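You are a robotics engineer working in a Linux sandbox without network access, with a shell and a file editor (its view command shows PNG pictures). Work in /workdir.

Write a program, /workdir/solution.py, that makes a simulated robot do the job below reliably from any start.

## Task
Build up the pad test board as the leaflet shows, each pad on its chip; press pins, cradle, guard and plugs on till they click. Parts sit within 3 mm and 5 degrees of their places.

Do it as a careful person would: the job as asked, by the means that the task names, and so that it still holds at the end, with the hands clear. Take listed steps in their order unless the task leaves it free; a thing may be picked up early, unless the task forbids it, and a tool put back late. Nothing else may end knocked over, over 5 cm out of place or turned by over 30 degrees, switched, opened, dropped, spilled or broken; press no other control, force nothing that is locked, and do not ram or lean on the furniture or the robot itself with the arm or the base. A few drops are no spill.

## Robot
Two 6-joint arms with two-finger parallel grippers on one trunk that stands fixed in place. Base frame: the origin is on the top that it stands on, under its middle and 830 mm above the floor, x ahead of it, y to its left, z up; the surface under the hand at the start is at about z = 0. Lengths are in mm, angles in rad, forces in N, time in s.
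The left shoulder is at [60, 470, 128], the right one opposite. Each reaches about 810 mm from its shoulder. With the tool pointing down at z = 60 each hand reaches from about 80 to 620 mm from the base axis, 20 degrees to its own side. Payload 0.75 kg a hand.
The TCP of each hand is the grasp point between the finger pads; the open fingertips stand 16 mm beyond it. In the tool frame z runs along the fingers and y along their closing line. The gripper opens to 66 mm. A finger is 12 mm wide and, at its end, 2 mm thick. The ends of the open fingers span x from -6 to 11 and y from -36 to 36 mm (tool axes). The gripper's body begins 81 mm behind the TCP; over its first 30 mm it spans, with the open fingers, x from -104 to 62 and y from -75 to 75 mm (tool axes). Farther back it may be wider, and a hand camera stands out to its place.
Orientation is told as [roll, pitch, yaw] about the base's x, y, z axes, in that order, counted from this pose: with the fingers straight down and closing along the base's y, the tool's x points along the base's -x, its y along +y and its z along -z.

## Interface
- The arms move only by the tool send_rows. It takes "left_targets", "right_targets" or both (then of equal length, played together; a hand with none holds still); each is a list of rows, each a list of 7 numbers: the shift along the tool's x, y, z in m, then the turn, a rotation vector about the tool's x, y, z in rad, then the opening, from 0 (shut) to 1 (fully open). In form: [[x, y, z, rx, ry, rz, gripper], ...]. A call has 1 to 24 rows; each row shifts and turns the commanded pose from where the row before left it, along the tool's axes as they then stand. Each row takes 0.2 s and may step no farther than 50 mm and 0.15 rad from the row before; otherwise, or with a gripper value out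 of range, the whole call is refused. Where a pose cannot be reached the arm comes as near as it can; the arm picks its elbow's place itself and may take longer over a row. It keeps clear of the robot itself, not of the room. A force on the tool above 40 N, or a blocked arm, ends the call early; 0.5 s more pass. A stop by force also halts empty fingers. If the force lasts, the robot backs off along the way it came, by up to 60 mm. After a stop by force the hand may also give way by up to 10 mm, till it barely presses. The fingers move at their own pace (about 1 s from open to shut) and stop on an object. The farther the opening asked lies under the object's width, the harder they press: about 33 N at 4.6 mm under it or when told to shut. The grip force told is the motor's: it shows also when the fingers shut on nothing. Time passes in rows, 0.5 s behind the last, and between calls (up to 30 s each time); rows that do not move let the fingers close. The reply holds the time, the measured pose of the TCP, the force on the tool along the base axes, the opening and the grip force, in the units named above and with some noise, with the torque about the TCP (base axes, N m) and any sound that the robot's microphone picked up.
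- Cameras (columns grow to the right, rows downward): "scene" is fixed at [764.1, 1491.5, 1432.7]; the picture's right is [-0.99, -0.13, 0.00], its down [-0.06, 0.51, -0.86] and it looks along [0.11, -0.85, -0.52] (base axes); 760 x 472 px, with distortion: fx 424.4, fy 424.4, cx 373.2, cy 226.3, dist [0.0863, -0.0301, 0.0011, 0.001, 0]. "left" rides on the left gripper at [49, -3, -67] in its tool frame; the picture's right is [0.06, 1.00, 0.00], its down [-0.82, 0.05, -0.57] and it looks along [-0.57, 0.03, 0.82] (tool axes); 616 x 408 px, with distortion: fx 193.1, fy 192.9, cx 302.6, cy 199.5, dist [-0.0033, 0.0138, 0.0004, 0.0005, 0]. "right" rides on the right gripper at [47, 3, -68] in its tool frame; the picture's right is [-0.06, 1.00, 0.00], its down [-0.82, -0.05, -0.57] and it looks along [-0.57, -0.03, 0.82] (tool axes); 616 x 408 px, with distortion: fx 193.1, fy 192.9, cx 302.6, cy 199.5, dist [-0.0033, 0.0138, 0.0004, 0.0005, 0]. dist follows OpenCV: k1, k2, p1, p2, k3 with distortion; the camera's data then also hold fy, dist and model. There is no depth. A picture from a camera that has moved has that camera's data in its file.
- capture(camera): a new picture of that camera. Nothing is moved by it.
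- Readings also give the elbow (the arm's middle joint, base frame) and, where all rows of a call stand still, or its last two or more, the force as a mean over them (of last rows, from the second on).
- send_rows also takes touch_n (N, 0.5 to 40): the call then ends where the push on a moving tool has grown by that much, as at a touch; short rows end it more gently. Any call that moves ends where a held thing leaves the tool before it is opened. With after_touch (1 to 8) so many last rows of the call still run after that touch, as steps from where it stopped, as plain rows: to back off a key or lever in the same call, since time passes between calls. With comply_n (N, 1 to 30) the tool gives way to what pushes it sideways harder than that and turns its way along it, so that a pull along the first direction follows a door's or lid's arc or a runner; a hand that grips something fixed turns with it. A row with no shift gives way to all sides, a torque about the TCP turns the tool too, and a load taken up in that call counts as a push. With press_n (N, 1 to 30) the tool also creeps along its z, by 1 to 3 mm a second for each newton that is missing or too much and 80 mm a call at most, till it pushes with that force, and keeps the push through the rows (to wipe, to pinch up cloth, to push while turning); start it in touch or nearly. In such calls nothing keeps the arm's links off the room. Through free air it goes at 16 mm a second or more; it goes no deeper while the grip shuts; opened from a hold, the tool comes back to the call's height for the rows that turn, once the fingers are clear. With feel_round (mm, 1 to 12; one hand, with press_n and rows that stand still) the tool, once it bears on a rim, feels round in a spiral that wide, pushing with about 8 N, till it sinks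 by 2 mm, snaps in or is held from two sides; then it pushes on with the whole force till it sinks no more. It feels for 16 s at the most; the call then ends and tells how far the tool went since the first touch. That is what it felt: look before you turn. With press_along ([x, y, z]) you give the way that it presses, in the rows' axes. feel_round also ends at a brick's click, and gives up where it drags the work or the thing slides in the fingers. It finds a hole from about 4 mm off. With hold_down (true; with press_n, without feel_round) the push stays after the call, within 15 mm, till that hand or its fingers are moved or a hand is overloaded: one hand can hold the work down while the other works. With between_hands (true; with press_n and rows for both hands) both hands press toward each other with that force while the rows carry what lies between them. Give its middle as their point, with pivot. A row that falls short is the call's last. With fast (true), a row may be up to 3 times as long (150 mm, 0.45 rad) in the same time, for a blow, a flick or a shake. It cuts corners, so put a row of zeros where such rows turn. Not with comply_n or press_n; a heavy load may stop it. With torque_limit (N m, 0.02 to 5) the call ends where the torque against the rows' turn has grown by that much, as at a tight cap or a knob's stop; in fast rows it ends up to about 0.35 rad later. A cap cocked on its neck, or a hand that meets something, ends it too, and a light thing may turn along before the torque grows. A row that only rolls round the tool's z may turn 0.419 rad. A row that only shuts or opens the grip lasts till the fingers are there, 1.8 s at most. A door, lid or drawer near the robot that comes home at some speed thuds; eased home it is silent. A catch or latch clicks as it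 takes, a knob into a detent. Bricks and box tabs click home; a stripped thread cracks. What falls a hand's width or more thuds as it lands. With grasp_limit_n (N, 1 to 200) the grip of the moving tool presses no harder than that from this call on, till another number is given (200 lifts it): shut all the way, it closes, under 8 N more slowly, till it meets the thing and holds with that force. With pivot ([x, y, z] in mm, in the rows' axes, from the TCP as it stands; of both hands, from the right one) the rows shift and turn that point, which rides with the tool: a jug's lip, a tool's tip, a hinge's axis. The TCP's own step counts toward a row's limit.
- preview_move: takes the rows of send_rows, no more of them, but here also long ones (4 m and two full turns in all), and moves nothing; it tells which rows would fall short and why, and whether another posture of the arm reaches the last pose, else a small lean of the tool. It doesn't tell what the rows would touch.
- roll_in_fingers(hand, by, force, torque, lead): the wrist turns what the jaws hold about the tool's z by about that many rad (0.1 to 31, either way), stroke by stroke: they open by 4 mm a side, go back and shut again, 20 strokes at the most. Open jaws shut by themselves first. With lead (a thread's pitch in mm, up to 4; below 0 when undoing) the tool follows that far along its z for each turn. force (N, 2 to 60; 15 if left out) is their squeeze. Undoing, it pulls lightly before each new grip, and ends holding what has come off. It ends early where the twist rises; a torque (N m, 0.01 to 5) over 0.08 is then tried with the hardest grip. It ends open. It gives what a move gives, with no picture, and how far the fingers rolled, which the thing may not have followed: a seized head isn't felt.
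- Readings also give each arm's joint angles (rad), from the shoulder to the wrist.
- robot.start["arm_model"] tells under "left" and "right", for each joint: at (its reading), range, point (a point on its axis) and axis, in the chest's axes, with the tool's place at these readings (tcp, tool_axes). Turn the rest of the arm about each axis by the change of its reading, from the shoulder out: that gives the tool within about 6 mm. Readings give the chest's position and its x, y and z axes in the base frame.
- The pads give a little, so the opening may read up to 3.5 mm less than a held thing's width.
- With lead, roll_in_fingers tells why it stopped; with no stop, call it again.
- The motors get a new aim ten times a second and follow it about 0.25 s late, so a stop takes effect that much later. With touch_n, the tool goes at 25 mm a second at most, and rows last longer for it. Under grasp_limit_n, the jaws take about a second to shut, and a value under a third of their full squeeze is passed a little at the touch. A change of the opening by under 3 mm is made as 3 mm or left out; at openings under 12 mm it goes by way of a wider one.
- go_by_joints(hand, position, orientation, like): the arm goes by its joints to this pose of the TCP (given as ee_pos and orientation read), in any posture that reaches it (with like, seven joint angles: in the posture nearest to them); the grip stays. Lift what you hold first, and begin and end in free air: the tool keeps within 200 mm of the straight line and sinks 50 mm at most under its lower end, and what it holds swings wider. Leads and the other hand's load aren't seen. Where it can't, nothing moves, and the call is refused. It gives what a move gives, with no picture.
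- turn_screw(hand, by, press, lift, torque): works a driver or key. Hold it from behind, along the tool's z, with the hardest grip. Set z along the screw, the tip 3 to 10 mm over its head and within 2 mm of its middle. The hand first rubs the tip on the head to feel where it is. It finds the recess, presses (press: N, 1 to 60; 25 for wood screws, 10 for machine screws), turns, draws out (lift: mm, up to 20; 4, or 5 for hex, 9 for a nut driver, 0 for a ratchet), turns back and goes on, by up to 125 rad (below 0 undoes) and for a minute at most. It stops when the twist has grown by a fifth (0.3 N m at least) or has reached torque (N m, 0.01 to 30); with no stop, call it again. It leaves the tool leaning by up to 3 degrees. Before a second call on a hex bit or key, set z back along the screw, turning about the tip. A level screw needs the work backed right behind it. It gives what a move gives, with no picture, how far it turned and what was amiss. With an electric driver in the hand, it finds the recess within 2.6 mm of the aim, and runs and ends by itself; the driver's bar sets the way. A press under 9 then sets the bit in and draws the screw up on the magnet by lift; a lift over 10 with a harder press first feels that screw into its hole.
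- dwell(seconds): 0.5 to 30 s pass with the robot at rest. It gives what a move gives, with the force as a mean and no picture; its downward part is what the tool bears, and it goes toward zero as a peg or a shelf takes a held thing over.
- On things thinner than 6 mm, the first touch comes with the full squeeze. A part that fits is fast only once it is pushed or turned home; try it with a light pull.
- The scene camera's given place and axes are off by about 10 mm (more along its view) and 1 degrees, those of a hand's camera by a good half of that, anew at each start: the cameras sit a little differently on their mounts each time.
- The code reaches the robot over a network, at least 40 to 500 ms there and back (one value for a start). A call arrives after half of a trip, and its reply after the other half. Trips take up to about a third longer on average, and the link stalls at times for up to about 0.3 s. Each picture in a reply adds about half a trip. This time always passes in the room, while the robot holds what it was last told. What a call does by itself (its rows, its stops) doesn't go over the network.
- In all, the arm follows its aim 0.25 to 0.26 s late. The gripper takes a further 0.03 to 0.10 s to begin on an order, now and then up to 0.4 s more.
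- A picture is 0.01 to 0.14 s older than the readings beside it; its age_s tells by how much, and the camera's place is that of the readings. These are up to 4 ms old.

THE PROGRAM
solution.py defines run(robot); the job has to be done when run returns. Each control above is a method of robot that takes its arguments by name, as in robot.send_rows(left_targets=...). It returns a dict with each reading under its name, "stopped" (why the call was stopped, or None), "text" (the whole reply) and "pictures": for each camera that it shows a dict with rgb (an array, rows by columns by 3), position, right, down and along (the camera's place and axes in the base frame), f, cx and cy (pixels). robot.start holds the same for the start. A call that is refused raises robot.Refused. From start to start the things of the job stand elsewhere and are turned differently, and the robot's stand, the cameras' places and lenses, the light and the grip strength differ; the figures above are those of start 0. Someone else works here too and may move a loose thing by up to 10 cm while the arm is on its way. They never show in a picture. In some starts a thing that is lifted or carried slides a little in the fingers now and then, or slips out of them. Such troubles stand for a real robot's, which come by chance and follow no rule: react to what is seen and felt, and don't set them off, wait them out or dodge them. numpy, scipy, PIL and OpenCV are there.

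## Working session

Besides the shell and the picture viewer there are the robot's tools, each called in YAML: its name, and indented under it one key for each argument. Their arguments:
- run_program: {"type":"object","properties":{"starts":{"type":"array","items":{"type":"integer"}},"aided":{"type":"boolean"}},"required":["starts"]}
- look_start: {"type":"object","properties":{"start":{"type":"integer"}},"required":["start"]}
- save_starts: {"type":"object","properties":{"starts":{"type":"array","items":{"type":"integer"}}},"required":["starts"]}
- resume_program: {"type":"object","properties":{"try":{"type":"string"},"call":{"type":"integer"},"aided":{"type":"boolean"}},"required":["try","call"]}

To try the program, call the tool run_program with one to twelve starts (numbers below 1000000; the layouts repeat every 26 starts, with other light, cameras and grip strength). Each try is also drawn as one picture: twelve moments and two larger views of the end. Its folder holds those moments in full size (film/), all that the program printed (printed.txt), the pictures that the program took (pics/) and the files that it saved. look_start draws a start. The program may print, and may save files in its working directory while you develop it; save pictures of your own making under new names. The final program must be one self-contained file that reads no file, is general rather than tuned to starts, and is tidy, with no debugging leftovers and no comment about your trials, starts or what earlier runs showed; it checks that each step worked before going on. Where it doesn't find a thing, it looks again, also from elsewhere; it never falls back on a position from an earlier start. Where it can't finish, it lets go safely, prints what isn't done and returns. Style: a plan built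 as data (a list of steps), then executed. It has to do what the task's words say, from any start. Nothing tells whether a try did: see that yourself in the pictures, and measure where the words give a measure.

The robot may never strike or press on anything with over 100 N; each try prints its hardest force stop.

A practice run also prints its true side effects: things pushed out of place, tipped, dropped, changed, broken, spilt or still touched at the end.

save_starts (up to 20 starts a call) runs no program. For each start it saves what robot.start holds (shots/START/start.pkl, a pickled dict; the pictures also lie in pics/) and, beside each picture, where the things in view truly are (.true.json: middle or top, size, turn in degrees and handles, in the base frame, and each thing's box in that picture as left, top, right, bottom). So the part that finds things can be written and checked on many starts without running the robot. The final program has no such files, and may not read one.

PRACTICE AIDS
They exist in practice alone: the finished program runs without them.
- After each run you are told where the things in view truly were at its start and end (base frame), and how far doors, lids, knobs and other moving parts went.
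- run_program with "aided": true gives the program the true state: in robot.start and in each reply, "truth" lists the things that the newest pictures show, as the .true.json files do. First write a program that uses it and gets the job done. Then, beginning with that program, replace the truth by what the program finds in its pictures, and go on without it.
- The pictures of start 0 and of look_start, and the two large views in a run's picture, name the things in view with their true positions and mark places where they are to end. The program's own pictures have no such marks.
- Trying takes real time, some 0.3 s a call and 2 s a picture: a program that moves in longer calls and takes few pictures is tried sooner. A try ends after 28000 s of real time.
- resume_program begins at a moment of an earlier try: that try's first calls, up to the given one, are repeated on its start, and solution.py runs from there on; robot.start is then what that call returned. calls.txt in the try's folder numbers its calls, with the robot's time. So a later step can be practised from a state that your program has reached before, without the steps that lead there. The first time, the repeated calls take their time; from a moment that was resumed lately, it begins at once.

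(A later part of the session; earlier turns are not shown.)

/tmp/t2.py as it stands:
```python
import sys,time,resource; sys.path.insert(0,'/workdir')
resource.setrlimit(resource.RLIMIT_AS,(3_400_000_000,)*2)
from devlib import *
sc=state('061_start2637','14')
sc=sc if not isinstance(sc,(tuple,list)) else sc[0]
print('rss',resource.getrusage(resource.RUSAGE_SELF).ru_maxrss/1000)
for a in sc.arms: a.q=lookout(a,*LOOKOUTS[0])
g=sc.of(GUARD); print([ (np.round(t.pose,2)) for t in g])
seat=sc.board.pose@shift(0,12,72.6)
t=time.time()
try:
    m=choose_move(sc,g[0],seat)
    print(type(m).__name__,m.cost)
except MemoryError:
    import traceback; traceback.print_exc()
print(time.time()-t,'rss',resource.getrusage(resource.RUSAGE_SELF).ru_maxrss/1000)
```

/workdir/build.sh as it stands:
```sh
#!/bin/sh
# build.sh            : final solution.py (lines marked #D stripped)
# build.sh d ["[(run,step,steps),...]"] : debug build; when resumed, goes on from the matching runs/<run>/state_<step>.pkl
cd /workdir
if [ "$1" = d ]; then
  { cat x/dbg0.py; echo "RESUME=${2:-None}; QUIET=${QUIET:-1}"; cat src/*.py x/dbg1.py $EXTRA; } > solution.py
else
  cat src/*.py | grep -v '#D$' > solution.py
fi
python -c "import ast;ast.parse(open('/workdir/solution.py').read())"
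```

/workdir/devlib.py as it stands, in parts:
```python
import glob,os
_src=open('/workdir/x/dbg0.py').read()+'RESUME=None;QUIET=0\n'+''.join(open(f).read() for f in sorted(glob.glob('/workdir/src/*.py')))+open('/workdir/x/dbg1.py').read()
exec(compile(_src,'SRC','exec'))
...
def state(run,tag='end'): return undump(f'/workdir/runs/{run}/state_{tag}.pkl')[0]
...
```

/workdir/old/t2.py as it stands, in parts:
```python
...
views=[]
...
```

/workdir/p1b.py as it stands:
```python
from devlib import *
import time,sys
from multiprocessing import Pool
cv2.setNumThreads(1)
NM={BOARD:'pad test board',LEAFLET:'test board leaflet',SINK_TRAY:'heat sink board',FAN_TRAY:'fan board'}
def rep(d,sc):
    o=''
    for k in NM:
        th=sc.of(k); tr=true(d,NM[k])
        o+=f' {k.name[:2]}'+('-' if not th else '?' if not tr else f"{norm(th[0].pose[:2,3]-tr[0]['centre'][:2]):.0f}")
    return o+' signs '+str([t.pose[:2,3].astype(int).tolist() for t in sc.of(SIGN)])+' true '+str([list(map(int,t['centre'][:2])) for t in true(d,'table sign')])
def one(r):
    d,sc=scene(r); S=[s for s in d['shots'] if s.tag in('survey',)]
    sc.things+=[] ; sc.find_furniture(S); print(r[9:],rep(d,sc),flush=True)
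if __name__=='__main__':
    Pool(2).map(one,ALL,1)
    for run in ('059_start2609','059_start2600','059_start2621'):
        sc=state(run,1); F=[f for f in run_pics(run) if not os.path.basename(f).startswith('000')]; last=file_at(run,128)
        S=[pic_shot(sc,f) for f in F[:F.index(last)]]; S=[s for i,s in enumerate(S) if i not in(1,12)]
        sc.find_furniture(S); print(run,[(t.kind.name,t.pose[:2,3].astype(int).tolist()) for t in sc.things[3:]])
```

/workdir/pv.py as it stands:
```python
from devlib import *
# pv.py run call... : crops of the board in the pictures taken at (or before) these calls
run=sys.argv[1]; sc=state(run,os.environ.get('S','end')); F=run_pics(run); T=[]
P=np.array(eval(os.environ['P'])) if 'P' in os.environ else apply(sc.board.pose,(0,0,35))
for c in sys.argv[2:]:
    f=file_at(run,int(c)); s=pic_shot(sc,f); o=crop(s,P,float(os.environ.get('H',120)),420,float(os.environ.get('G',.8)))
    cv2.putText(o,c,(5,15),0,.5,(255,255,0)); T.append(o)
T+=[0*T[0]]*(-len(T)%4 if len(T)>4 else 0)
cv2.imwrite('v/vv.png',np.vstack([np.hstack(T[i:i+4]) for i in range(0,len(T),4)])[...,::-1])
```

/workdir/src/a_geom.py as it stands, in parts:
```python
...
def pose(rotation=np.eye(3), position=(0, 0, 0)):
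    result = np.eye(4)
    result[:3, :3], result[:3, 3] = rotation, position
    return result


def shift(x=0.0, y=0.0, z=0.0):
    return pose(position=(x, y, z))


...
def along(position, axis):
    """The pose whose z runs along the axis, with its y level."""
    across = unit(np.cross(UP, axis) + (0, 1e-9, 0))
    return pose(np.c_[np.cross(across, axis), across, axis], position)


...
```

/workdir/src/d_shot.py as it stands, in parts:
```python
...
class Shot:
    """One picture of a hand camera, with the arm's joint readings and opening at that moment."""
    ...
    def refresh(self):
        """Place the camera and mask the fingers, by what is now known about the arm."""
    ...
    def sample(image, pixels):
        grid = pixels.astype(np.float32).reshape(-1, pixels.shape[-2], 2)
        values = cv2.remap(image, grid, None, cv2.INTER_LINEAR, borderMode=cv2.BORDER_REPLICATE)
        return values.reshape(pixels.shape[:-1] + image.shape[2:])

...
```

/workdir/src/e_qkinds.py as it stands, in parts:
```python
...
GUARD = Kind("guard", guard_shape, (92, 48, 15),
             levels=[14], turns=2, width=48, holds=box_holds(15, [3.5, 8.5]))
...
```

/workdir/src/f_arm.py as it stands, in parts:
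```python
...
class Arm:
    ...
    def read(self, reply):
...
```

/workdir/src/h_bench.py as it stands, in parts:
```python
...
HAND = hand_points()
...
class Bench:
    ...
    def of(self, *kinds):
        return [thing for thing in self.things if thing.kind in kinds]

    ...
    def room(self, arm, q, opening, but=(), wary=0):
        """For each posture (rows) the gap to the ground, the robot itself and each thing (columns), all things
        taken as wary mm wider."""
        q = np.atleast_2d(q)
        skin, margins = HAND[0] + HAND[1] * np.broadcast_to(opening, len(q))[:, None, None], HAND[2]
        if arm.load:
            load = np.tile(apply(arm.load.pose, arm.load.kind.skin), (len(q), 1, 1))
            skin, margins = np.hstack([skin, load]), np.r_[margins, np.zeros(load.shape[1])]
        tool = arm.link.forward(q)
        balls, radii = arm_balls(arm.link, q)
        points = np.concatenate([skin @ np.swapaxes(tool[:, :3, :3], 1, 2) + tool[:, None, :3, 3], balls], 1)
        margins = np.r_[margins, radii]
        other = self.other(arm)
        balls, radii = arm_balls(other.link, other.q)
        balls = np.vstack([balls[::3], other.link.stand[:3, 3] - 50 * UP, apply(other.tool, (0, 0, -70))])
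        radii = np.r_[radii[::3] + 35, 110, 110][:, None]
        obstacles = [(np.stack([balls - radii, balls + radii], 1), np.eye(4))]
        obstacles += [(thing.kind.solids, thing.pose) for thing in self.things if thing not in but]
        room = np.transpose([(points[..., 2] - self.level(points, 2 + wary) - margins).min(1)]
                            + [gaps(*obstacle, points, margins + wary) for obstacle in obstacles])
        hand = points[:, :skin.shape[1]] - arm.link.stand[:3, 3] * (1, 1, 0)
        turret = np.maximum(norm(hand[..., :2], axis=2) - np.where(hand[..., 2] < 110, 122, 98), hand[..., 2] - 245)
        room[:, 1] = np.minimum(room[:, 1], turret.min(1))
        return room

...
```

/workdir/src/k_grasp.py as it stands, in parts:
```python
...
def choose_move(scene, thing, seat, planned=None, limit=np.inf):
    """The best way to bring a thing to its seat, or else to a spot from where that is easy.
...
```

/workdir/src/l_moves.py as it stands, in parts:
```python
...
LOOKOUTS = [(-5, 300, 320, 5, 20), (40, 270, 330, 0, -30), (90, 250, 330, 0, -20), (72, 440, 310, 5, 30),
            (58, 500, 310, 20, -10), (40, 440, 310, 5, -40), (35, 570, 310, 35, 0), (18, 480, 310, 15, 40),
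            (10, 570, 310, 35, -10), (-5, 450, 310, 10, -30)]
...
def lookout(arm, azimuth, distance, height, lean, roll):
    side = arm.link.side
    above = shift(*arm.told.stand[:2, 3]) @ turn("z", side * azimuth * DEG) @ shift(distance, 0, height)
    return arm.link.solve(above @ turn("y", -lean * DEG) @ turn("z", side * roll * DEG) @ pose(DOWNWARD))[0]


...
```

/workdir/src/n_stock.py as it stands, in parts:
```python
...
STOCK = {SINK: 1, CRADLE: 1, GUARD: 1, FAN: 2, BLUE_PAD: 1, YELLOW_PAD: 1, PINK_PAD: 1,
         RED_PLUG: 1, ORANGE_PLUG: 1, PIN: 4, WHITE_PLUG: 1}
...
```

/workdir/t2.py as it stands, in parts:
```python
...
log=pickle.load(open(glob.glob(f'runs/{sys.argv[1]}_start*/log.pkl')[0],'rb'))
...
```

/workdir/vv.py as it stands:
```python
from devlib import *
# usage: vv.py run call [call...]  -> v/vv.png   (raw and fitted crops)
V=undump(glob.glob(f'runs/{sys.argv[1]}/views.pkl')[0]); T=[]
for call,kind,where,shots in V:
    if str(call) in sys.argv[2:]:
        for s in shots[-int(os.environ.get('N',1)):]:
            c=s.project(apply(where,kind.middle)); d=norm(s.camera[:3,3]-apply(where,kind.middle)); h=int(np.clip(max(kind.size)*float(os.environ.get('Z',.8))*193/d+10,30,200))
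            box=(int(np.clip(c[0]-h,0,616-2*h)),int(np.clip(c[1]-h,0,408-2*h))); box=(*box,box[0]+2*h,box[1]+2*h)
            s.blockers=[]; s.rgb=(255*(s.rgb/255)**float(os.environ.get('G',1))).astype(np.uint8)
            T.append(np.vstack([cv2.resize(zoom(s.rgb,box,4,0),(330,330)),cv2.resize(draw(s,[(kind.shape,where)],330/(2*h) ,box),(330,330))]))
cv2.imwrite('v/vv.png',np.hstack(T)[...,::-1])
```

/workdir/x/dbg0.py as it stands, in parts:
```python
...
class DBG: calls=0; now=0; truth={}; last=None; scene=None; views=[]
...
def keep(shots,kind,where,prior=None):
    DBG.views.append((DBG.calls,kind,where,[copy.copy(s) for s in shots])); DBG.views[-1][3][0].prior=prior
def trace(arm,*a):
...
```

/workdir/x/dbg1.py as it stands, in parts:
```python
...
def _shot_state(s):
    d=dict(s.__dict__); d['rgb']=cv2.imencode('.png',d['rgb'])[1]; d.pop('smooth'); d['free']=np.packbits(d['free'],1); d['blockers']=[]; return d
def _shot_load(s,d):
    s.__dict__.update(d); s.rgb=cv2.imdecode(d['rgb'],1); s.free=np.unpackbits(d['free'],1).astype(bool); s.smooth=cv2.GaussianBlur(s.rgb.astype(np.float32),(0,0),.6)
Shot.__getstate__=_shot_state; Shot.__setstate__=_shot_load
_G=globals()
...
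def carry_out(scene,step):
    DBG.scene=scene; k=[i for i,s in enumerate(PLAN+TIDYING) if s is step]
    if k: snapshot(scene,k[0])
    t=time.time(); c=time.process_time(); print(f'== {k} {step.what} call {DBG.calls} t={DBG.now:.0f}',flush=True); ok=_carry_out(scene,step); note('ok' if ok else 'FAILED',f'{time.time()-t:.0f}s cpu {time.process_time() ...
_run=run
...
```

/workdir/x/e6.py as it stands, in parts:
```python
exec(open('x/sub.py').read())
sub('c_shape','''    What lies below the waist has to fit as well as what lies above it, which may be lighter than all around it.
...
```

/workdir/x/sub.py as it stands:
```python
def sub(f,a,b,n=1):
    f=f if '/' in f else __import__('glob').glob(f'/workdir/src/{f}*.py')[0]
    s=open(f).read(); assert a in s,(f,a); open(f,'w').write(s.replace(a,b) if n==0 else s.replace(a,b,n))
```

```bash
cd /workdir && cat src/i_plan.py src/j_scene.py
```

```text
# ---------------------------------------------------------------- plan views

class PlanView:
    """Many pictures laid over each other, as if seen from straight above."""

    def __init__(self, shots, low, high, step, bench):
        self.shots, self.low, self.step, self.layers = shots, np.array(low, float), step, {}
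        self.screens = [thing for thing in bench.things if thing.kind in (LEAFLET, SIGN)]
        x, y = (np.arange(self.low[k] + 3.5 * step, high[k] + 4 * step, 8 * step) for k in (0, 1))
        self.ground = np.stack([*np.meshgrid(x, y), np.zeros((len(y), len(x)))], -1)
        self.ground[..., 2] = ndimage.uniform_filter(bench.level(self.ground), 2)

    def layer(self, height):
        """The colours and the edges of what lies that high over the ground."""
        if height not in self.layers:
            total = np.zeros((*np.multiply(self.ground.shape[:2], 8), 6), np.float32)
            for shot in self.shots:
                self._add(total, shot, self.ground + height * UP)
            total[..., :5] /= total[..., 5:] + 1e-4
            self.layers[height] = total[..., :3], total[..., 3:5]
        return self.layers[height]

    def _add(self, total, shot, knots):
        pixels, sight = shot.project(knots), shot.camera[:3, 3] - knots
        distance = norm(sight, axis=-1)
        seen = shot.shows(pixels) & (sight[..., 2] > 0.45 * distance)
        for thing in self.screens:
            back = inverse(thing.pose)
            seen[seen] &= ~thing.kind.shape.hides(apply(back, shot.camera[:3, 3]), apply(back, knots[seen]), -12)
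        if not seen.any():
            return
        rows, columns = (slice(k.min(), k.max() + 1) for k in np.nonzero(seen))
        weight = (seen * (sight[..., 2] / distance) ** 4 * (300 / distance) ** 2)[rows, columns]
        grid = cv2.resize(pixels[rows, columns].astype(np.float32), None, fx=8, fy=8)
        weight = np.maximum(2 * cv2.resize(np.float32(weight > 0), None, fx=8, fy=8) - 1, 0) * cv2.resize(
            np.float32(weight), None, fx=8, fy=8)
        weight *= cv2.remap(np.uint8(shot.free), grid, None, cv2.INTER_NEAREST)
        colour = cv2.remap(shot.smooth, grid, None, cv2.INTER_LINEAR, borderMode=cv2.BORDER_REPLICATE)
        total[8 * rows.start:8 * rows.stop, 8 * columns.start:8 * columns.stop] += weight[..., None] * np.dstack(
            [colour, edge_field(colour, 0.04), np.ones_like(weight)])

    def footprint(self, solids, where, image, low):
        """Paint the boxes of a thing at this pose into a plan image whose corner lies at low."""
        for box in solids:
            corners = apply(where, lattice(*((a, b, 2) for a, b in box.T)))[:, :2]
            cells = cv2.convexHull(np.rint((corners - low) / self.step * 16).astype(np.int32))
            cv2.fillConvexPoly(image, cells, 1, shift=4)
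        return image

    def search(self, kind, rest, taken):
        """Scores and poses at which a thing that lies as rest tells would explain the edges and colours."""
        points, tangents = kind.shape.outline(apply(inverse(rest), 5000 * UP))
        points, tangents = apply(rest, points), tangents @ rest[:3, :3].T
        points, tangents = (each[np.abs(tangents[:, 2]) < 0.6] for each in (points, tangents))
        upright_rod = kind.round and abs(rest[2, 2]) > 0.9
        heights = np.array([28] if upright_rod else kind.levels)
        levels = heights[np.abs(points[:, 2:] - heights).argmin(1)]
        radius = int((norm(points[:, :2], axis=1).max() + 14) / self.step)
        sweep = 0 if upright_rod else 2 * np.pi / (1 if kind.round else len(kind.turns))
        colour = self.layer(heights[0])[0]
        covered, blank = np.zeros(colour.shape[:2], np.float32), np.zeros((2 * radius + 1,) * 2, np.float32)
        for thing in taken:
            tall = thing.kind.solids[:, 1, 2] > thing.kind.ground + 6.5 + kind.rise
            self.footprint(thing.kind.solids[tall], thing.pose, covered, self.low)
        if kind.paint:
            black = kind.paint == "black"
            match = cv2.dilate(colour_match(kind.paint, colour), self.disc(3.5 * black))
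            near, far = self.disc(8 if black else 3), self.disc(12 if black else 8)
        down, across = np.indices(blank.shape) - radius
        found = []
        for yaw in np.linspace(0, sweep, int(sweep * radius / 3) + 1, endpoint=False):
            cells = np.rint(apply(turn("z", yaw), points)[:, 1::-1] / self.step).astype(int) + radius
            doubled = 2 * (np.arctan2(tangents[:, 1], tangents[:, 0]) + yaw) + np.pi
            score = 0
            for level in heights:
                for channel, wave in enumerate((np.cos, np.sin)):
                    kernel = blank.copy()
                    np.add.at(kernel, tuple(cells[levels == level].T), wave(doubled[levels == level]) / len(points))
                    score = score + correlate(self.layer(level)[1][..., channel], kernel)
            if kind.paint:
                inside = self.footprint(kind.solids, turn("z", yaw) @ rest, blank.copy(), -radius * self.step)
                around = cv2.dilate(inside, far) - cv2.dilate(inside, near)
                left = down * np.cos(yaw) > across * np.sin(yaw)
                own, *sides = (correlate(match, area / area.sum()) for area in (inside, around * left, around * ~left))
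                score *= np.sqrt(np.clip(own - np.maximum(*sides) + 0.15, 0, 1))
            peaks = np.argwhere((score == cv2.dilate(score, np.ones((5, 5)))) & (score > 0.05) & (covered == 0))
            for row, column in peaks[np.argsort(-score[tuple(peaks.T)])[:12]]:
                x, y = self.low + self.step * np.array([column, row])
                found.append((score[row, column], flat(x, y, self.ground[row // 8, column // 8, 2], yaw) @ rest))
        return found

    def clutter(self, kind, where):
        """The share of sharp edges on the ground that a thing at this pose would cover; glare has none."""
        edges = norm(self.layer(0)[1], axis=2)
        sharp = cv2.morphologyEx(edges, cv2.MORPH_TOPHAT, np.ones((5, 5))) > 0.35
        under = self.footprint(kind.solids, where, 0 * edges, self.low) > 0
        return np.mean(sharp[under]) if under.any() else 1.0

    def disc(self, radius):
        return cv2.getStructuringElement(cv2.MORPH_ELLIPSE, (int(2 * radius / self.step) | 1,) * 2)

    def suggest(self, kind, taken, count, apart, lever=0, rests=()):
        """The best scores and poses for a kind that differ by more than apart mm, at lever mm from the middle."""
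        found = [each for rest in rests or kind.rests for each in self.search(kind, rest, taken)]
        return distinct(found, kind.middle + lever * np.vstack([np.eye(3), -np.eye(3)]), apart, count)


def distinct(found, points, apart, count):
    """The best of the scored poses that carry the points to different places."""
    kept, places = [], np.zeros((0, len(points), 3))
    for score, where in sorted(found, key=lambda pair: -pair[0]):
        place = apply(where, points)
        if len(kept) < count and (norm(places - place, axis=2).max(1) > apart).all():
            kept, places = kept + [(score, where)], np.vstack([places, [place]])
    return kept


def edge_field(colour, faint):
    """For each pixel the doubled direction across its edge times its clearness, which is a half at a faint one."""
    dx, dy = (cv2.Sobel(colour, -1, k, 1 - k, scale=1 / 8) for k in (1, 0))
    xx, yy, xy, grey = (cv2.transform(each, np.full((1, 3), 1 / 3)) for each in (dx * dx, dy * dy, dx * dy, colour))
    return np.dstack([xx - yy, 2 * xy]) / (xx + yy + np.square(faint * (grey + 25)))[..., None]


def correlate(image, kernel):
    return cv2.filter2D(image, -1, kernel, borderType=cv2.BORDER_CONSTANT)


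def colour_match(paint, colour):
    """How well colours (rows, columns, rgb) suit a paint; a step of 1 is a clear difference."""
    hue, saturation, value = np.moveaxis(cv2.cvtColor(np.float32(colour), cv2.COLOR_RGB2HSV), -1, 0)
    if paint == "black":
        return 2 * np.log(120 / (value + 8))
    if paint == "white":
        return 3 * np.log(value + 8) - 10 * np.maximum(saturation - 0.15, 0)
    first, last, least = paint
    astray = np.abs(wrap((hue - (first + last) / 2) * DEG)) / DEG - (last - first) / 2
    washed_out = (least < 0.15) * 0.4 * ramp(np.min(colour, -1), 235, 250)
    return np.float32(np.maximum(ramp(astray, 8, 0) * ramp(saturation, least / 2, least), washed_out))


# ---------------------------------------------------------------- finding things

WORKSPACE, SURROUNDINGS = [(-80, -620), (900, 620)], [(-250, -780), (920, 780)]


def paper_share(shots, where):
    """How much of the leaflet's sheet, if it stood there, is brighter than most of each picture."""
    spots = lattice((-190, 190, 7), (0.1, 0.9, 5))
    spots = apply(where, np.c_[spots[:, 0], 153 * spots[:, 1] - 96, 262 * spots[:, 1] + 2])
    bright = []
    for shot in shots:
        pixels = shot.project(spots)
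        values = shot.sample(shot.smooth, pixels).mean(1)[shot.shows(pixels)]
        bright.extend(values > np.median(shot.smooth[::8, ::8].mean(2)[shot.free[::8, ::8]]))
    return np.mean(bright or 0)


def paint_seen(shots, kind, where):
    """How well the pictures show a part's paint at each group of its spots, and at none of its foils.

    The foils of a plug lie around it, and count only where they are seen past it."""
    def levels(groups, past):
        for points in groups:
            values = []
            for shot in shots:
                eye, pixels = apply(inverse(where), shot.camera[:3, 3]), shot.project(apply(where, points))
                seen = shot.shows(pixels) & ~(past & kind.shape.hides(eye, 2 * points - eye, -1))
                values.extend(colour_match(kind.paint, shot.sample(shot.smooth, pixels)[None])[0][seen])
            yield from [np.mean(values)] if values else []

    if not kind.paint:
        return 1.0
    spots, foils = list(levels(kind.spots, False)), list(levels(kind.foils, kind in PLUGS))
    return min(spots) - max(foils, default=0) if spots and (foils or not kind.foils) else 0.0


def ripple(shots, where, low, high):
    """How much the pictures' brightness changes along a stretch of a rod, on a log scale."""
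    heights = np.arange(low, high, 0.6)
    points = apply(where, lattice((-1.5, 1.5, 2), (-1.5, 1.5, 2), (heights[0], heights[-1], len(heights))))
    changes = [np.abs(np.gradient(np.log(shot.sample(shot.smooth, pixels).mean(1) + 8).reshape(4, -1), axis=1)).mean()
               for shot in shots for pixels in [shot.project(points)] if shot.shows(pixels).all()]
    return np.log(np.mean(changes or 0.02) + 0.005)


def likeness(shots, kind, where):
    """How far, from 0 to 1, the surface of a part at this pose looks as it should; a pin is known by its spring."""
    if kind is not PIN:
        return ramp(paint_seen(shots, kind, where), -0.3 if kind in PLUGS else -0.2, 0.5 if kind in PLUGS else 0.33)
    if where[2, 2] > 0.9:
        return 0.85
    coil = ripple(shots, where, 18.5, 28.5) - 0.5 * ripple(shots, where, 32.5, 39.5)
    return ramp(coil + 0.7 * np.clip(paint_seen(shots, kind, where), -1, 1), -2.5, -0.3)


class Scene(Bench):
    """The bench, and what the pictures tell about the things on it."""

    def __init__(self, arms):
        super().__init__(arms, [Thing(POST, np.eye(4))] + [Thing(FOOT, shift(*arm.told.stand[:2, 3])) for arm in arms])
        self.rng = np.random.default_rng(0)
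        self.board, self.assembly, self.mounted = None, copy.copy(BOARD), []
        self.leaflet_home, self.last_seen, self.overview = None, None, []
        self.handled, self.misses, self.examined, self.rigour, self.unsure = {}, [], [], 1.0, False

    def loose(self, kind):
        return [thing for thing in self.of(kind) if thing not in self.mounted]

    def taken(self, kind, where, but=()):
        """Whether a known part is in the way of one at this pose; large parts may sit over mounted ones."""
        return any(gaps(thing.kind.solids, thing.pose, apply(where, kind.head)[None, None], np.zeros(1))[0] < 1
                   for thing in self.things if thing.kind.holds and thing not in but
                   and (kind.round or thing.kind is kind or thing not in self.mounted))

    def likely_places(self, kind):
        """The poses of rods that stand in their rack, and the seat that a part of this kind was on its way to."""
        trays = self.of(SINK_TRAY if kind is PIN else FAN_TRAY) if kind.round else []
        seats = [self.board.pose @ self.handled[kind]] if kind in self.handled else []
        return [tray.pose @ shift(*hole) for tray in trays for hole in tray.kind.holes] + seats

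    def place_board(self, where):
        self.board.pose = where
        for thing in self.mounted:
            thing.pose = where @ thing.seat

    def add_mounted(self, thing, seat):
        thing.seat, kind, whole = seat, thing.kind, self.assembly
        self.mounted.append(thing)
        self.handled.pop(kind)
        self.examined, self.rigour = [], 1.0
        self.place_board(self.board.pose)
        whole.shape = whole.shape.joined(kind.shape, seat[:3, 3])
        whole.sketch = whole.sketch.joined(kind.sketch, seat[:3, 3])

    def screen(self, shots, *but):
        """Tell the pictures which things stand in the view."""
        for shot in shots:
            shot.blockers = [(thing.kind.shape, thing.pose) for thing in self.things if thing not in but]
        return shots

    def find_board(self, shots):
        """Find the board in pictures whose cameras are only roughly known; True if both arms saw it."""
        board = Thing(BOARD, None)
        sightings = [sight(shot, board, guesses, 14, self.rng) for shot in shots if (guesses := green_patches(shot))]
        sightings = [each for each in sightings if each]
        if not sightings:
            return False
        poses = np.array([shot.camera @ seen for shot, _, seen, _ in sightings])
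        agree = (norm(poses[:, None, :2, 3] - poses[:, :2, 3], axis=2) < 130) & (poses[:, :2, 0] @ poses[:, :2, 0].T > 0.8)
        board.pose = poses[agree.sum(1).argmax()]
        sightings = [each for each, good in zip(sightings, agree[agree.sum(1).argmax()]) if good]
        self.things = [thing for thing in self.things if thing is not self.board] + [board]
        self.board = board
        adjust(self.arms, sightings)
        return len({shot.arm for shot, _, _, _ in sightings}) == len(self.arms)

    def calibrate(self, shots, doubts):
        """Refine the arms' models on the board and the trays, which lie within doubt mm of where they seem."""
        for doubt in doubts:
            for shot in shots:
                shot.refresh()
            sightings = [sight(self.screen([shot], thing)[0], thing, [thing.pose], doubt, self.rng)
                         for thing in self.of(BOARD, SINK_TRAY, FAN_TRAY) for shot in shots
                         if self.share_seen(shot, thing) > 0.4]
            if any(sightings):
                adjust(self.arms, [each for each in sightings if each])
                self.place_board(self.board.pose)
        for shot in shots:
            shot.refresh()

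    def share_seen(self, shot, thing):
        """How much of a thing's outline the picture shows from near enough."""
        line = shot.camera[:3, 3] - thing.centre
        if norm(line) > 650 or line[2] < 0.45 * norm(line):
            return 0
        whole = thing.kind.sketch.outline(apply(inverse(thing.pose), shot.camera[:3, 3]))[0]
        return len(self.screen([shot], thing)[0].outline(thing.kind.sketch, thing.pose)[0]) / len(whole)

    def find_furniture(self, shots):
        """Find the leaflet, the trays and the signs."""
        self.things = self.of(POST, FOOT, BOARD)
        self.pick_out(shots, PlanView(shots, *SURROUNDINGS, 5, self), LEAFLET, 14)
        close = PlanView(shots, *WORKSPACE, 3.5, self)
        for kind in (SINK_TRAY, FAN_TRAY):
            self.pick_out(shots, close, kind, 4)
        self.note_signs(PlanView(shots, *SURROUNDINGS, 5, self))

    def note_signs(self, plan):
        """Add the signs that stand on the bare top, clear of all that is known."""
        for score, where in plan.suggest(SIGN, self.things, 2, 150):
            middle = apply(where, lattice((-50, 50, 3), (0, 0, 1), (5, 5, 1)))
            if score > 0.25 and not self.level(middle, 20).any() and all(
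                    gaps(thing.kind.solids, thing.pose, middle[None], np.zeros(3))[0] > 20 for thing in self.things):
                self.things.append(Thing(SIGN, where))

    def pick_out(self, shots, plan, kind, count):
        """Add the likeliest of the places for a large thing that stands on the top."""
        sigma, candidates = spread((15, 12, 0.01), (0.01, 0.01, 3)), []
        self.screen(shots)
        for score, where in plan.suggest(kind, (), count, 30):
            if all(norm(where[:2, 3] - thing.pose[:2, 3]) > 130 for thing in self.things):
                for slide in (0, -25, 25):
                    fit = fit_shape(shots, kind.sketch, where @ shift(slide), sigma, (10, 7, 5, 3))
                    paper = paper_share(shots, fit.pose) - 0.7 if kind is LEAFLET else 0
                    candidates.append((fit.score * min(1, fit.count / 100) + score + paper / 2, fit.pose))
        score, where = max(candidates, key=lambda pair: pair[0], default=(0, None))
        if score > 0.55:
            self.things.append(Thing(kind, where))

    def find_again(self, shots, thing):
        """Note where a tray or the board has been moved to; False if the pictures don't show it."""
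        kind, old = self.assembly if thing is self.board else thing.kind, flat(*thing.pose[:2, 3], 0, heading(thing.pose))
        plan = PlanView(shots, old[:2, 3] - 290, old[:2, 3] + 290, 3, Bench(self.arms, self.of(LEAFLET, SIGN)))
        guesses = [where for _, where in plan.suggest(thing.kind, (), 8, 25, 80) if where[:2, 0] @ old[:2, 0] > 0.3]
        sigma, fits = spread((10, 10, 0.01), (0.01, 0.01, 3)), []
        for shot in shots:
            shot.blockers = [(other.kind.shape, other.pose) for other in self.of(LEAFLET, SIGN)]
        for guess in [old] + guesses:
            near = [shot for shot in shots if norm(shot.camera[:3, 3] - guess[:3, 3]) < 520] or shots
            fits.append(fit_shape(near, kind.sketch, guess, sigma, (10, 7, 5, 3, 2)))
        fit = max(fits, key=lambda each: each.score * min(1, each.count / 150))
        note("again", kind.name, np.array([each.score for each in fits]), fit.count, to_twist(inverse(old) @ fit.pose) / spread(1, 1))  #D
        if fit.score < 0.35 or fit.count < 100:
            return False
        thing.pose = flat(*fit.pose[:2, 3], 0, heading(fit.pose))
        self.place_board(self.board.pose)
        return True

    def see_trays(self, shots):
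        """Note where close pictures put the trays; False if one isn't where it was."""
        for tray in self.of(SINK_TRAY, FAN_TRAY):
            if near := [shot for shot in self.screen(shots, tray) if norm(shot.camera[:2, 3] - tray.centre[:2]) < 230]:
                fit = fit_shape(near, tray.kind.shape, tray.pose, spread((2, 2, 0.01), (0.01, 0.01, 0.6)), (5, 3, 2, 1.5))
                if fit.count > 100 and fit.score < 0.3:
                    return False
                if fit.count > 100 and fit.score > 0.55:
                    tray.pose = fit.pose
        return True

    def fit_part(self, shots, kind, guess):
        if is_lying(kind, guess):
            sigma = spread((1.2, 1.5, 2.5), (4, 4 if leans(kind, guess) else 0.7, 0.01))
            return best_fit(shots, kind, [guess], sigma, self.rng, 2, 6)
        return best_fit(shots, kind, [guess], spread(4, (5, 5, 0.01 if kind.round else 5)), self.rng, 2, 12)

    def merit(self, shots, kind, fit):
        """How sure it is, from 0 to 1, that a loose part lies where the fit puts it."""
        points = apply(fit.pose, kind.skin)
        afloat = abs((points[:, 2] - self.level(points)).min()) - 4 * kind.rise
        afloat *= not any(gaps(thing.kind.solids, thing.pose, points[None], 0 * points[:, 0])[0] < 3 for thing in self.mounted)
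        framed = max(shot.shows(shot.project(points)).mean() for shot in shots)
        head = apply(fit.pose, kind.head)
        trust = 0.8 ** sum(norm((head - miss)[:2]) < 8 for miss in self.misses) * 0.9 ** leans(kind, fit.pose)
        if self.level(head, -6) == BOARD.ground:
            trust *= 0.75 * (kind in self.handled)
        return (trust * fit.score * min(1, fit.count / 30) * ramp(afloat, 30, 5) * ramp(framed, 0.4, 0.85)
                * likeness(shots, kind, fit.pose))

    def recognise(self, shots, kind, around, reach, but=()):
        """The merits and poses, best first, of the parts of a kind that close pictures show around a place."""
        others = [thing for thing in self.things if thing not in but]
        half = reach + max(kind.size) / 2 + 8
        plan = PlanView(self.screen(shots, *but), around[:2] - half, around[:2] + half, 1 + max(kind.size) / 120, self)
        found = plan.suggest(kind, others, 3 - kind.round, 9, 15, kind.rests[kind.round:])
        if kind.round:
            lying = [each for each in lying_rods(self, shots, kind, around, reach + 14) if not self.taken(kind, each[1], but)]
            found += distinct([each for each in lying if each[0] > 0.55 * lying[0][0]], [np.zeros(3), kind.head], 5, 7)
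        guesses = [where for _, where in found]
        guesses += [where for where in self.likely_places(kind) if norm(where[:2, 3] - around[:2]) < half]
        guesses += [thing.pose for thing in but]
        fits = [self.fit_part(shots, kind, guess) for guess in guesses]
        return distinct([(self.merit(shots, kind, fit), fit.pose) for fit in fits], [kind.head], 0.8 * kind.width, 4)
```

```bash
cd /workdir && grep -n "\.rgb\|\.smooth\|\.sample(" src/*.py devlib.py pv.py vv.py p1b.py | cut -c1-190; cat src/g_calib.py | sed -n 1,50p
```

```text
src/d_shot.py:19:        self.rgb = np.ascontiguousarray(picture["rgb"])
src/d_shot.py:24:        self.smooth = cv2.GaussianBlur(self.rgb.astype(np.float32), (0, 0), 0.6)
src/d_shot.py:32:        covered = np.zeros(self.rgb.shape[:2], np.uint8)
src/d_shot.py:104:        colours = sum(self.sample(self.smooth, line + k * along[:, None]) for k in (-1, 0, 1)) / 3
src/g_calib.py:88:    green = np.uint8(colour_match((105, 175, 0.2), shot.smooth) * shot.free > 0.5)
src/i_plan.py:40:        colour = cv2.remap(shot.smooth, grid, None, cv2.INTER_LINEAR, borderMode=cv2.BORDER_REPLICATE)
src/i_rods.py:40:        edges = edge_field(shot.smooth, 0.03) * shot.free[..., None]
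src/i_rods.py:42:        self.paint = colour_match(kind.paint, shot.smooth)
src/i_rods.py:47:            return shot.sample(image, tip + np.c_[heights] * run + self.scale * np.c_[aside] * normal).mean(1)
src/j_scene.py:15:        values = shot.sample(shot.smooth, pixels).mean(1)[shot.shows(pixels)]
src/j_scene.py:16:        bright.extend(values > np.median(shot.smooth[::8, ::8].mean(2)[shot.free[::8, ::8]]))
src/j_scene.py:30:                values.extend(colour_match(kind.paint, shot.sample(shot.smooth, pixels)[None])[0][seen])
src/j_scene.py:43:    changes = [np.abs(np.gradient(np.log(shot.sample(shot.smooth, pixels).mean(1) + 8).reshape(4, -1), axis=1)).mean()
devlib.py:12:    o=zoom(shot.rgb,box,sc,grid)
devlib.py:43:    s=Shot.__new__(Shot); s.__dict__.update(d); s.smooth=cv2.GaussianBlur(s.rgb.astype(np.float32),(0,0),.6); s.blockers=[]; return s
devlib.py:48:    o=cv2.remap(s.rgb,s.project(X).astype(np.float32),None,cv2.INTER_CUBIC)
devlib.py:67:    o=cv2.remap(s.rgb,px.astype(np.float32),None,cv2.INTER_CUBIC); o[~s.shows(px,0)]//=3
vv.py:9:            s.blockers=[]; s.rgb=(255*(s.rgb/255)**float(os.environ.get('G',1))).astype(np.uint8)
vv.py:10:            T.append(np.vstack([cv2.resize(zoom(s.rgb,box,4,0),(330,330)),cv2.resize(draw(s,[(kind.shape,where)],330/(2*h) ,box),(330,330))]))


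# ---------------------------------------------------------------- calibration

def whitening(information, millimetres, degrees):
    """The matrix that scales a fit's error to unit noise, with an allowance for the model's flaws."""
    covariance = np.linalg.inv(information / 2 + 1e-9 * np.eye(6))
    return np.linalg.cholesky(np.linalg.inv(covariance + np.diag(spread(millimetres, degrees) ** 2))).T


def find_lens(arm, shots):
    """Place the camera on its hand from pictures of the fingers; True if they fit."""
    rng, arm.lens = np.random.default_rng(0), arm.mount
    views = []
    for shot in shots:
        view = shot.seen_in(shot.camera)
        view.free, view.only = np.ones_like(shot.free), finger_shape(shot.opening)
        views.append(view)
    nominal, sigma = inverse(arm.mount), spread(8, 0.6)
    best = Fit(nominal, 0, 0, None)
    for attempt in range(300):
        start = nominal @ shift(*rng.normal(size=3) * min(attempt, 7))
        fit = fit_shape(views, None, nominal, sigma, (10, 7, 4, 2.5, 1.5), start)
        best = max(best, fit, key=lambda f: f.score)
        if best.score > 0.85 and attempt > 5:
            break
    arm.lens = inverse(best.pose)
    arm.lens_fit = (arm.lens, whitening(best.information, 0.1, 0.05))
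    return best.score > 0.6


def adjust(arms, sightings):
    """Set the arms' offsets, and the places of the things sighted, so that all sightings agree."""
    things = list(dict.fromkeys(thing for _, thing, _, _ in sightings))
    places = np.array([(*thing.pose[:2, 3], heading(thing.pose)) for thing in things])
    sigma = np.r_[[1.2] * 3, [3.5 * DEG] * 6, spread(8, 0.6), spread((4, 4, 2), (0.5, 0.5, 0.1))]
    sigma = np.r_[np.tile(sigma, len(arms)), np.tile((60, 60, 0.3), len(things))]
    groups = [[np.array(column) for column in zip(*(
        (shot.q, things.index(thing), seen, weight) for shot, thing, seen, weight in sightings if shot.arm is arm))]
        for arm in arms]

    def errors(x):
        result = [x / sigma]
        own, moves = np.split(x, [-3 * len(things)])
        for thing, (px, py, yaw) in zip(things, places + moves.reshape(-1, 3)):
            thing.pose = flat(px, py, 0, yaw)
        poses = np.array([thing.pose for thing in things])
        for arm, group, values in zip(arms, groups, own.reshape(len(arms), -1)):
            arm.link.tip, arm.link.offsets = values[:3], values[3:9]
            arm.lens = arm.mount @ from_twist(values[9:15])
```

```bash
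cd /workdir && cat > /tmp/e2.py <<'EOF'
exec(open('x/sub.py').read())
sub('d_shot','''        self.rgb = np.ascontiguousarray(picture["rgb"])
''','''        self.rgb = np.ascontiguousarray(picture["rgb"])  #D
''')
sub('d_shot','''        self.smooth = cv2.GaussianBlur(self.rgb.astype(np.float32), (0, 0), 0.6)
        self.blockers = []
        self.refresh()
''','''        self.packed = np.uint16(np.rint(256 * cv2.GaussianBlur(np.float32(picture["rgb"], order="C"), (0, 0), 0.6)))
        self.blockers = []
        self.refresh()

    @property
    def smooth(self):
        return self.packed / np.float32(256)

    def colours(self, pixels):
        return self.sample(self.packed, pixels) / np.float32(256)
'''.replace('np.float32(picture["rgb"], order="C")','picture["rgb"].astype("f", "C")'))
sub('d_shot','np.zeros(self.rgb.shape[:2], np.uint8)','np.zeros(self.packed.shape[:2], np.uint8)')
sub('d_shot','self.sample(self.smooth, line + k * along[:, None])','self.colours(line + k * along[:, None])')
sub('i_plan','colour = cv2.remap(shot.smooth, grid, None, cv2.INTER_LINEAR, borderMode=cv2.BORDER_REPLICATE)','colour = shot.colours(grid)')
sub('j_scene','shot.sample(shot.smooth, pixels).mean(1)[shot.shows','shot.colours(pixels).mean(1)[shot.shows')
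sub('j_scene','shot.sample(shot.smooth, pixels)[None]','shot.colours(pixels)[None]')
sub('j_scene','np.log(shot.sample(shot.smooth, pixels).mean(1) + 8)','np.log(shot.colours(pixels).mean(1) + 8)')
sub('h_bench','''        q = np.atleast_2d(q)
        skin, margins = HAND[0] + HAND[1] * np.broadcast_to(opening, len(q))[:, None, None], HAND[2]
''','''        q = np.atleast_2d(q)
        opening = np.broadcast_to(opening, len(q))
        if len(q) > 120:
            return np.vstack([self.room(arm, q[k:k + 120], opening[k:k + 120], but, wary) for k in range(0, len(q), 120)])
        skin, margins = HAND[0] + HAND[1] * opening[:, None, None], HAND[2]
''')
import re
s=open('x/dbg1.py').read()
s=s.replace("d.pop('smooth')","d.pop('packed')").replace("s.smooth=cv2.GaussianBlur(s.rgb.astype(np.float32),(0,0),.6)","s.packed=np.uint16(np.rint(256*cv2.GaussianBlur(s.rgb.astype(np.float32),(0,0),.6)))")
s=s.replace("Shot.__getstate__=_shot_state;","""def _shot_copy(s):
    c=Shot.__new__(Shot); c.__dict__.update(s.__dict__); return c
class Kept:
    def __init__(s,shot,prior): s.d=_shot_state(shot); s.d['prior']=prior
    def __reduce__(s): return copyreg._reconstructor,(Shot,object,None),s.d
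import copyreg,resource
Shot.__copy__=_shot_copy; Shot.__getstate__=_shot_state;""")
s=s.replace("cpu {time.process_time()-c:.0f}s'","cpu {time.process_time()-c:.0f}s {resource.getrusage(0).ru_maxrss//1000}MB'")
open('x/dbg1.py','w').write(s)
s=open('x/dbg0.py').read()
s=s.replace("DBG.views.append((DBG.calls,kind,where,[copy.copy(s) for s in shots])); DBG.views[-1][3][0].prior=prior","DBG.views.append((DBG.calls,kind,where,[Kept(s,prior) for s in shots])); del DBG.views[:-150]")
open('x/dbg0.py','w').write(s)
s=open('devlib.py').read()
s=s.replace("s.smooth=cv2.GaussianBlur(s.rgb.astype(np.float32),(0,0),.6)","s.packed=np.uint16(np.rint(256*cv2.GaussianBlur(s.rgb.astype(np.float32),(0,0),.6)))")
open('devlib.py','w').write(s)
EOF
python /tmp/e2.py; cat devlib.py | head -62 | cut -c1-260; ./build.sh d; python /tmp/t2.py; (time KEEP=1 /usr/bin/time -v python smoke.py 050_start20 3 7 16) 2>&1 | egrep "setback|Error|Maximum|real|stock|Trace"
```

```text
import glob,os
_src=open('/workdir/x/dbg0.py').read()+'RESUME=None;QUIET=0\n'+''.join(open(f).read() for f in sorted(glob.glob('/workdir/src/*.py')))+open('/workdir/x/dbg1.py').read()
exec(compile(_src,'SRC','exec'))
import pickle
from dev import zoom,save,pics,camT
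def draw(shot,items,sc=3,box=None,grid=0):
    px=[shot.project(apply(w,shot.outline(s,w)[0])) for s,w in items]
    if box is None:
        a=np.vstack(px); 
        if len(a)==0: a=np.array([[0,0],[616,408]])
        box=(max(0,int(a[:,0].min())-15),max(0,int(a[:,1].min())-15),min(616,int(a[:,0].max())+15),min(408,int(a[:,1].max())+15))
    o=zoom(shot.rgb,box,sc,grid)
    for p in px:
        for u,v in p: cv2.circle(o,(int(((u-box[0]+.5)*sc-.5)*8),int(((v-box[1]+.5)*sc-.5)*8)),8,(255,0,255),-1,cv2.LINE_AA,3)
    return o
def fit_params(make,par,free,views,reaches=(4,3,2,1.5,1.5),sigma=None,verbose=True):
    """views: list of [shot,pose]; joint fit of params and per-view poses"""
    par=dict(par)
    for reach in reaches:
        base=make(par); alts=[make({**par,k:par[k]+1e-3}) for k in free]
        J=[];O=[];W=[]; n=len(free)+6*len(views)
        for i,(shot,w) in enumerate(views):
            tc=inverse(shot.camera)@w; eye=inverse(tc)[:3,3]
            pts,tan=base.edges(eye); ok=~base.hides(eye,pts)&shot.shows(shot.pixels(apply(tc,pts)))
            px,nr=shot.normals(tc,pts[ok],tan[ok]); off,st=shot.crossings(px,nr,reach)
            j=np.zeros((ok.sum(),n))
            for k,a in enumerate(alts):
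                q=a.edges(eye)[0]
                if len(q)!=len(pts): continue
                j[:,k]=((shot.pixels(apply(tc,q[ok]))-px)*nr).sum(1)/1e-3
            for k,s in enumerate(np.eye(6)*1e-4): j[:,len(free)+6*i+k]=((shot.pixels(apply(tc@from_twist(s),pts[ok]))-px)*nr).sum(1)/1e-4
            J.append(j);O.append(off);W.append(np.clip((st-.015)/.05,0,1))
        J=np.vstack(J);O=np.concatenate(O);W=np.concatenate(W); x=np.zeros(n)
        D=np.diag(np.r_[np.ones(len(free))*.3,np.tile(1/np.square(spread(30,10) if sigma is None else sigma),len(views))])
        for s in(1,.6,.4,.3,.3):
            w=W/(1+((O-J@x)/max(s*reach,.5))**2)**2; H=J.T@(J*w[:,None])+D; x=np.linalg.solve(H,J.T@(w*O))
        for k,name in enumerate(free): par[name]+=x[k]
        for i,v in enumerate(views): v[1]=v[1]@from_twist(x[len(free)+6*i:][:6])
    sd=np.sqrt(np.diag(np.linalg.inv(H)))*.5
    if verbose: print(' '.join(f'{k}={par[k]:.2f}({sd[i]:.2f})' for i,k in enumerate(free)), 'score',(W*np.exp(-.5*((O-J@x)/.7)**2)).mean())
    return par
def unpack(d):
    s=Shot.__new__(Shot); s.__dict__.update(d); s.packed=np.uint16(np.rint(256*cv2.GaussianBlur(s.rgb.astype(np.float32),(0,0),.6))); s.blockers=[]; return s
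def crop(s,P,half,size=300,gamma=.6,upright=True):
    """virtual camera aimed at P, upright"""
    C=s.camera[:3,3]; z=unit(np.array(P)-C); x=unit(np.cross(z,UP)); y=np.cross(z,x); g=np.linspace(-half,half,size)
    X=np.array(P)+g[None,:,None]*x+g[:,None,None]*y
    o=cv2.remap(s.rgb,s.project(X).astype(np.float32),None,cv2.INTER_CUBIC)
    return (255*(o/255.)**gamma).astype(np.uint8)
np.set_printoptions(linewidth=200,suppress=True,precision=2)
class _R: pass
def load(run,calibrated=True):
    d=pickle.load(open(glob.glob(f'/workdir/runs/{run}/data.pkl')[-1],'rb')); r=_R(); r.start=d['start']
    arms={h:Arm(r,h) for h in('left','right')}
    for a,(l,lens,lf) in zip(arms.values(),d['cal']):
        a.lens_fit=lf; a.lens=lf[0]
        if calibrated: a.link.__dict__.update(l); a.lens=lens
    shots=[]
    for l in d['log']:
        a=arms[l['hand']]; a.opening=l['opening']; p=dict(l['picture']); p['rgb']=cv2.imdecode(p['rgb'],1)
        a.q=l['q']; s=Shot(p,a); s.tag=l['tag']; s.at=l.get('at'); s.truth=l['truth']; shots.append(s)
    d['truth']=[t for t in d['truth'] if 'size' in t]; d['arms']=list(arms.values()); d['shots']=shots; d['robot']=r
rss 96.656
[array([[  0.59,  -0.79,   0.14, 712.88],
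       [  0.81,   0.59,  -0.08, 213.01],
       [ -0.02,   0.16,   0.99,   5.32],
       [  0.  ,   0.  ,   0.  ,   1.  ]])]
Push 11.952795688579911
14.216665267944336 rss 347.828
real	0m0.001s
```

```bash
cd /workdir && cat > /tmp/t3.py <<'EOF'
import sys,time,resource,tracemalloc; sys.path.insert(0,'/workdir')
from devlib import *
import devlib
sc=state('061_start2637','14')
for a in sc.arms: a.q=lookout(a,*LOOKOUTS[0])
g=sc.of(GUARD); seat=sc.board.pose@shift(0,12,72.6)
tracemalloc.start(); P={}
def wrapf(n):
    f=getattr(devlib,n)
    def h(*a,**k):
        c=tracemalloc.get_traced_memory()[0]; tracemalloc.reset_peak(); r=f(*a,**k); P[n]=max(P.get(n,0),(tracemalloc.get_traced_memory()[1]-c)/1e6); return r
    setattr(devlib,n,h)
for n in ('straddle','gaps','free_spots'): wrapf(n)
m=choose_move(sc,g[0],seat); print(P)
print({k.name:(len(k.solids),len(k.skin),len(k.shape.points)) for k in STOCK})
EOF
python /tmp/t3.py; cat src/c_shape.py | sed -n 1,115p
```

```text
{'gaps': 8.881168, 'straddle': 193.125928, 'free_spots': 2.98287}
{'heat sink': (2, 348, 1098), 'cradle': (1, 308, 796), 'guard': (1, 231, 916), 'fan': (1, 320, 434), 'blue pad': (1, 108, 212), 'yellow pad': (1, 108, 220), 'pink pad': (1, 72, 204), 'red plug': (2, 92, 130), 'orange plug': (2, 92, 130), 'pin': (3, 100, 156), 'white plug': (2, 92, 130)}


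# ---------------------------------------------------------------- shapes

class Shape:
    """A part: boxes and upright rods that hide what lies behind them, and edges that show.

    What lies below the waist has to fit as well as what lies above it. The first of its edge points, as many as
    landmarks tells, stay plain from any side."""

    def __init__(self, pitch, waist=0):
        self.pitch, self.waist, self.landmarks = pitch, waist, 0 if waist else None
        self.boxes, self.rods, self.sides = np.zeros((0, 2, 3)), np.zeros((0, 5)), []
        self.points, self.tangents = np.zeros((0, 3)), np.zeros((0, 3))

    def _add(self, points, tangents):
        self.points = np.vstack([self.points, points])
        self.tangents = np.vstack([self.tangents, tangents])
        return self

    def _along(self, a, b):
        a, b = np.array(a, float), np.array(b, float)
        count = max(1, int(norm(b - a) / self.pitch))
        share = (np.arange(count)[:, None] + 0.7) / (count + 0.4)
        return a + share * (b - a), np.tile(unit(b - a), (count, 1))

    def line(self, a, b):
        return self._add(*self._along(a, b))

    def frame(self, x, y, length, width, z):
        corners = [(x + i * length / 2, y + j * width / 2, z)
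                   for i, j in ((-1, -1), (1, -1), (1, 1), (-1, 1))]
        for k in range(4):
            self.line(corners[k - 1], corners[k])
        return self

    def ring(self, x, y, diameter, z):
        count = max(10, int(np.pi * diameter / self.pitch))
        angle = np.arange(count) * 2 * np.pi / count
        radial = np.c_[np.cos(angle), np.sin(angle), 0 * angle]
        return self._add(radial * diameter / 2 + (x, y, z), np.cross(UP, radial))

    def box(self, x, y, length, width, bottom, top, edges="top foot corners"):
        solid = [(x - length / 2, y - width / 2, bottom), (x + length / 2, y + width / 2, top)]
        self.boxes = np.vstack([self.boxes, [solid]])
        if "top" in edges:
            self.frame(x, y, length, width, top)
        if "foot" in edges:
            self.frame(x, y, length, width, bottom)
        if "corners" in edges:
            for i in (x - length / 2, x + length / 2):
                for j in (y - width / 2, y + width / 2):
                    self.line((i, j, bottom), (i, j, top))
        return self

    def rod(self, x, y, diameter, bottom, top, edges="top foot sides"):
        self.rods = np.vstack([self.rods, (x, y, diameter / 2, bottom, top)])
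        if "top" in edges:
            self.ring(x, y, diameter, top)
        if "foot" in edges:
            self.ring(x, y, diameter, bottom)
        if "sides" in edges:
            self.cone(x, y, diameter, diameter, bottom, top)
        return self

    def cone(self, x, y, lower, upper, bottom, top):
        """The sides of something round that has these two diameters at its ends."""
        axis, taper = self._along((x, y, bottom), (x, y, top))[0], (upper - lower) / 2 / (top - bottom)
        self.sides.append((axis, lower / 2 + taper * (axis[:, 2:] - bottom), taper))
        return self

    def joined(self, other, offset):
        """This shape with another one, shifted by offset, as part of it."""
        whole = copy.copy(self)
        whole.boxes = np.vstack([self.boxes, other.boxes + offset])
        whole.rods = np.vstack([self.rods, other.rods + np.r_[offset[:2], 0, offset[2], offset[2]]])
        return whole._add(other.points[:other.landmarks] + offset, other.tangents[:other.landmarks])

    def hides(self, eye, points, slack=0.25):
        """Which of the points lie behind a solid, seen from eye (both in the part's frame)."""
        rays = points - eye
        rays = np.where(np.abs(rays) < 1e-9, 1e-9, rays)[:, None]
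        low = (self.boxes[:, 0] + slack - eye) / rays
        high = (self.boxes[:, 1] - slack - eye) / rays
        enter, leave = np.minimum(low, high).max(2), np.maximum(low, high).min(2)
        hidden = ((enter < leave) & (enter < 1) & (leave > 0)).any(1)
        offset = eye[:2] - self.rods[:, :2]
        a, b = (rays[..., :2] ** 2).sum(2), (rays[..., :2] * offset).sum(2)
        square = b * b - a * ((offset ** 2).sum(1) - (self.rods[:, 2] - slack) ** 2)
        root = np.sqrt(np.maximum(square, 0))
        low = (self.rods[:, 3] + slack - eye[2]) / rays[..., 2]
        high = (self.rods[:, 4] - slack - eye[2]) / rays[..., 2]
        enter = np.maximum((-b - root) / a, np.minimum(low, high))
        leave = np.minimum((-b + root) / a, np.maximum(low, high))
        return hidden | ((square > 0) & (enter < leave) & (enter < 1) & (leave > 0)).any(1)

    def edges(self, eye):
        """All edge points and their directions, with the rods' outlines as seen from eye."""
        points, tangents = [self.points], [self.tangents]
        for axis, radii, taper in self.sides:
            toward = (eye - axis[0]) * (1, 1, 0)
            cosine = np.clip((radii[0, 0] + taper * (eye - axis[0])[2]) / max(norm(toward), 1e-6), -1, 1)
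            toward = unit(toward)
            for sign in (-1, 1):
                radial = cosine * toward + sign * np.sqrt(1 - cosine ** 2) * np.cross(UP, toward)
                points.append(axis + radii * radial)
                tangents.append(np.tile(sign * unit(UP + taper * radial), (len(axis), 1)))
        return np.vstack(points), np.vstack(tangents)

    def outline(self, eye):
        points, tangents = self.edges(eye)
        seen = ~self.hides(eye, points)
        if self.landmarks:
            seen[self.landmarks:] &= unit(eye - points[self.landmarks:])[:, 2] > 0.4
        return points[seen], tangents[seen]
```

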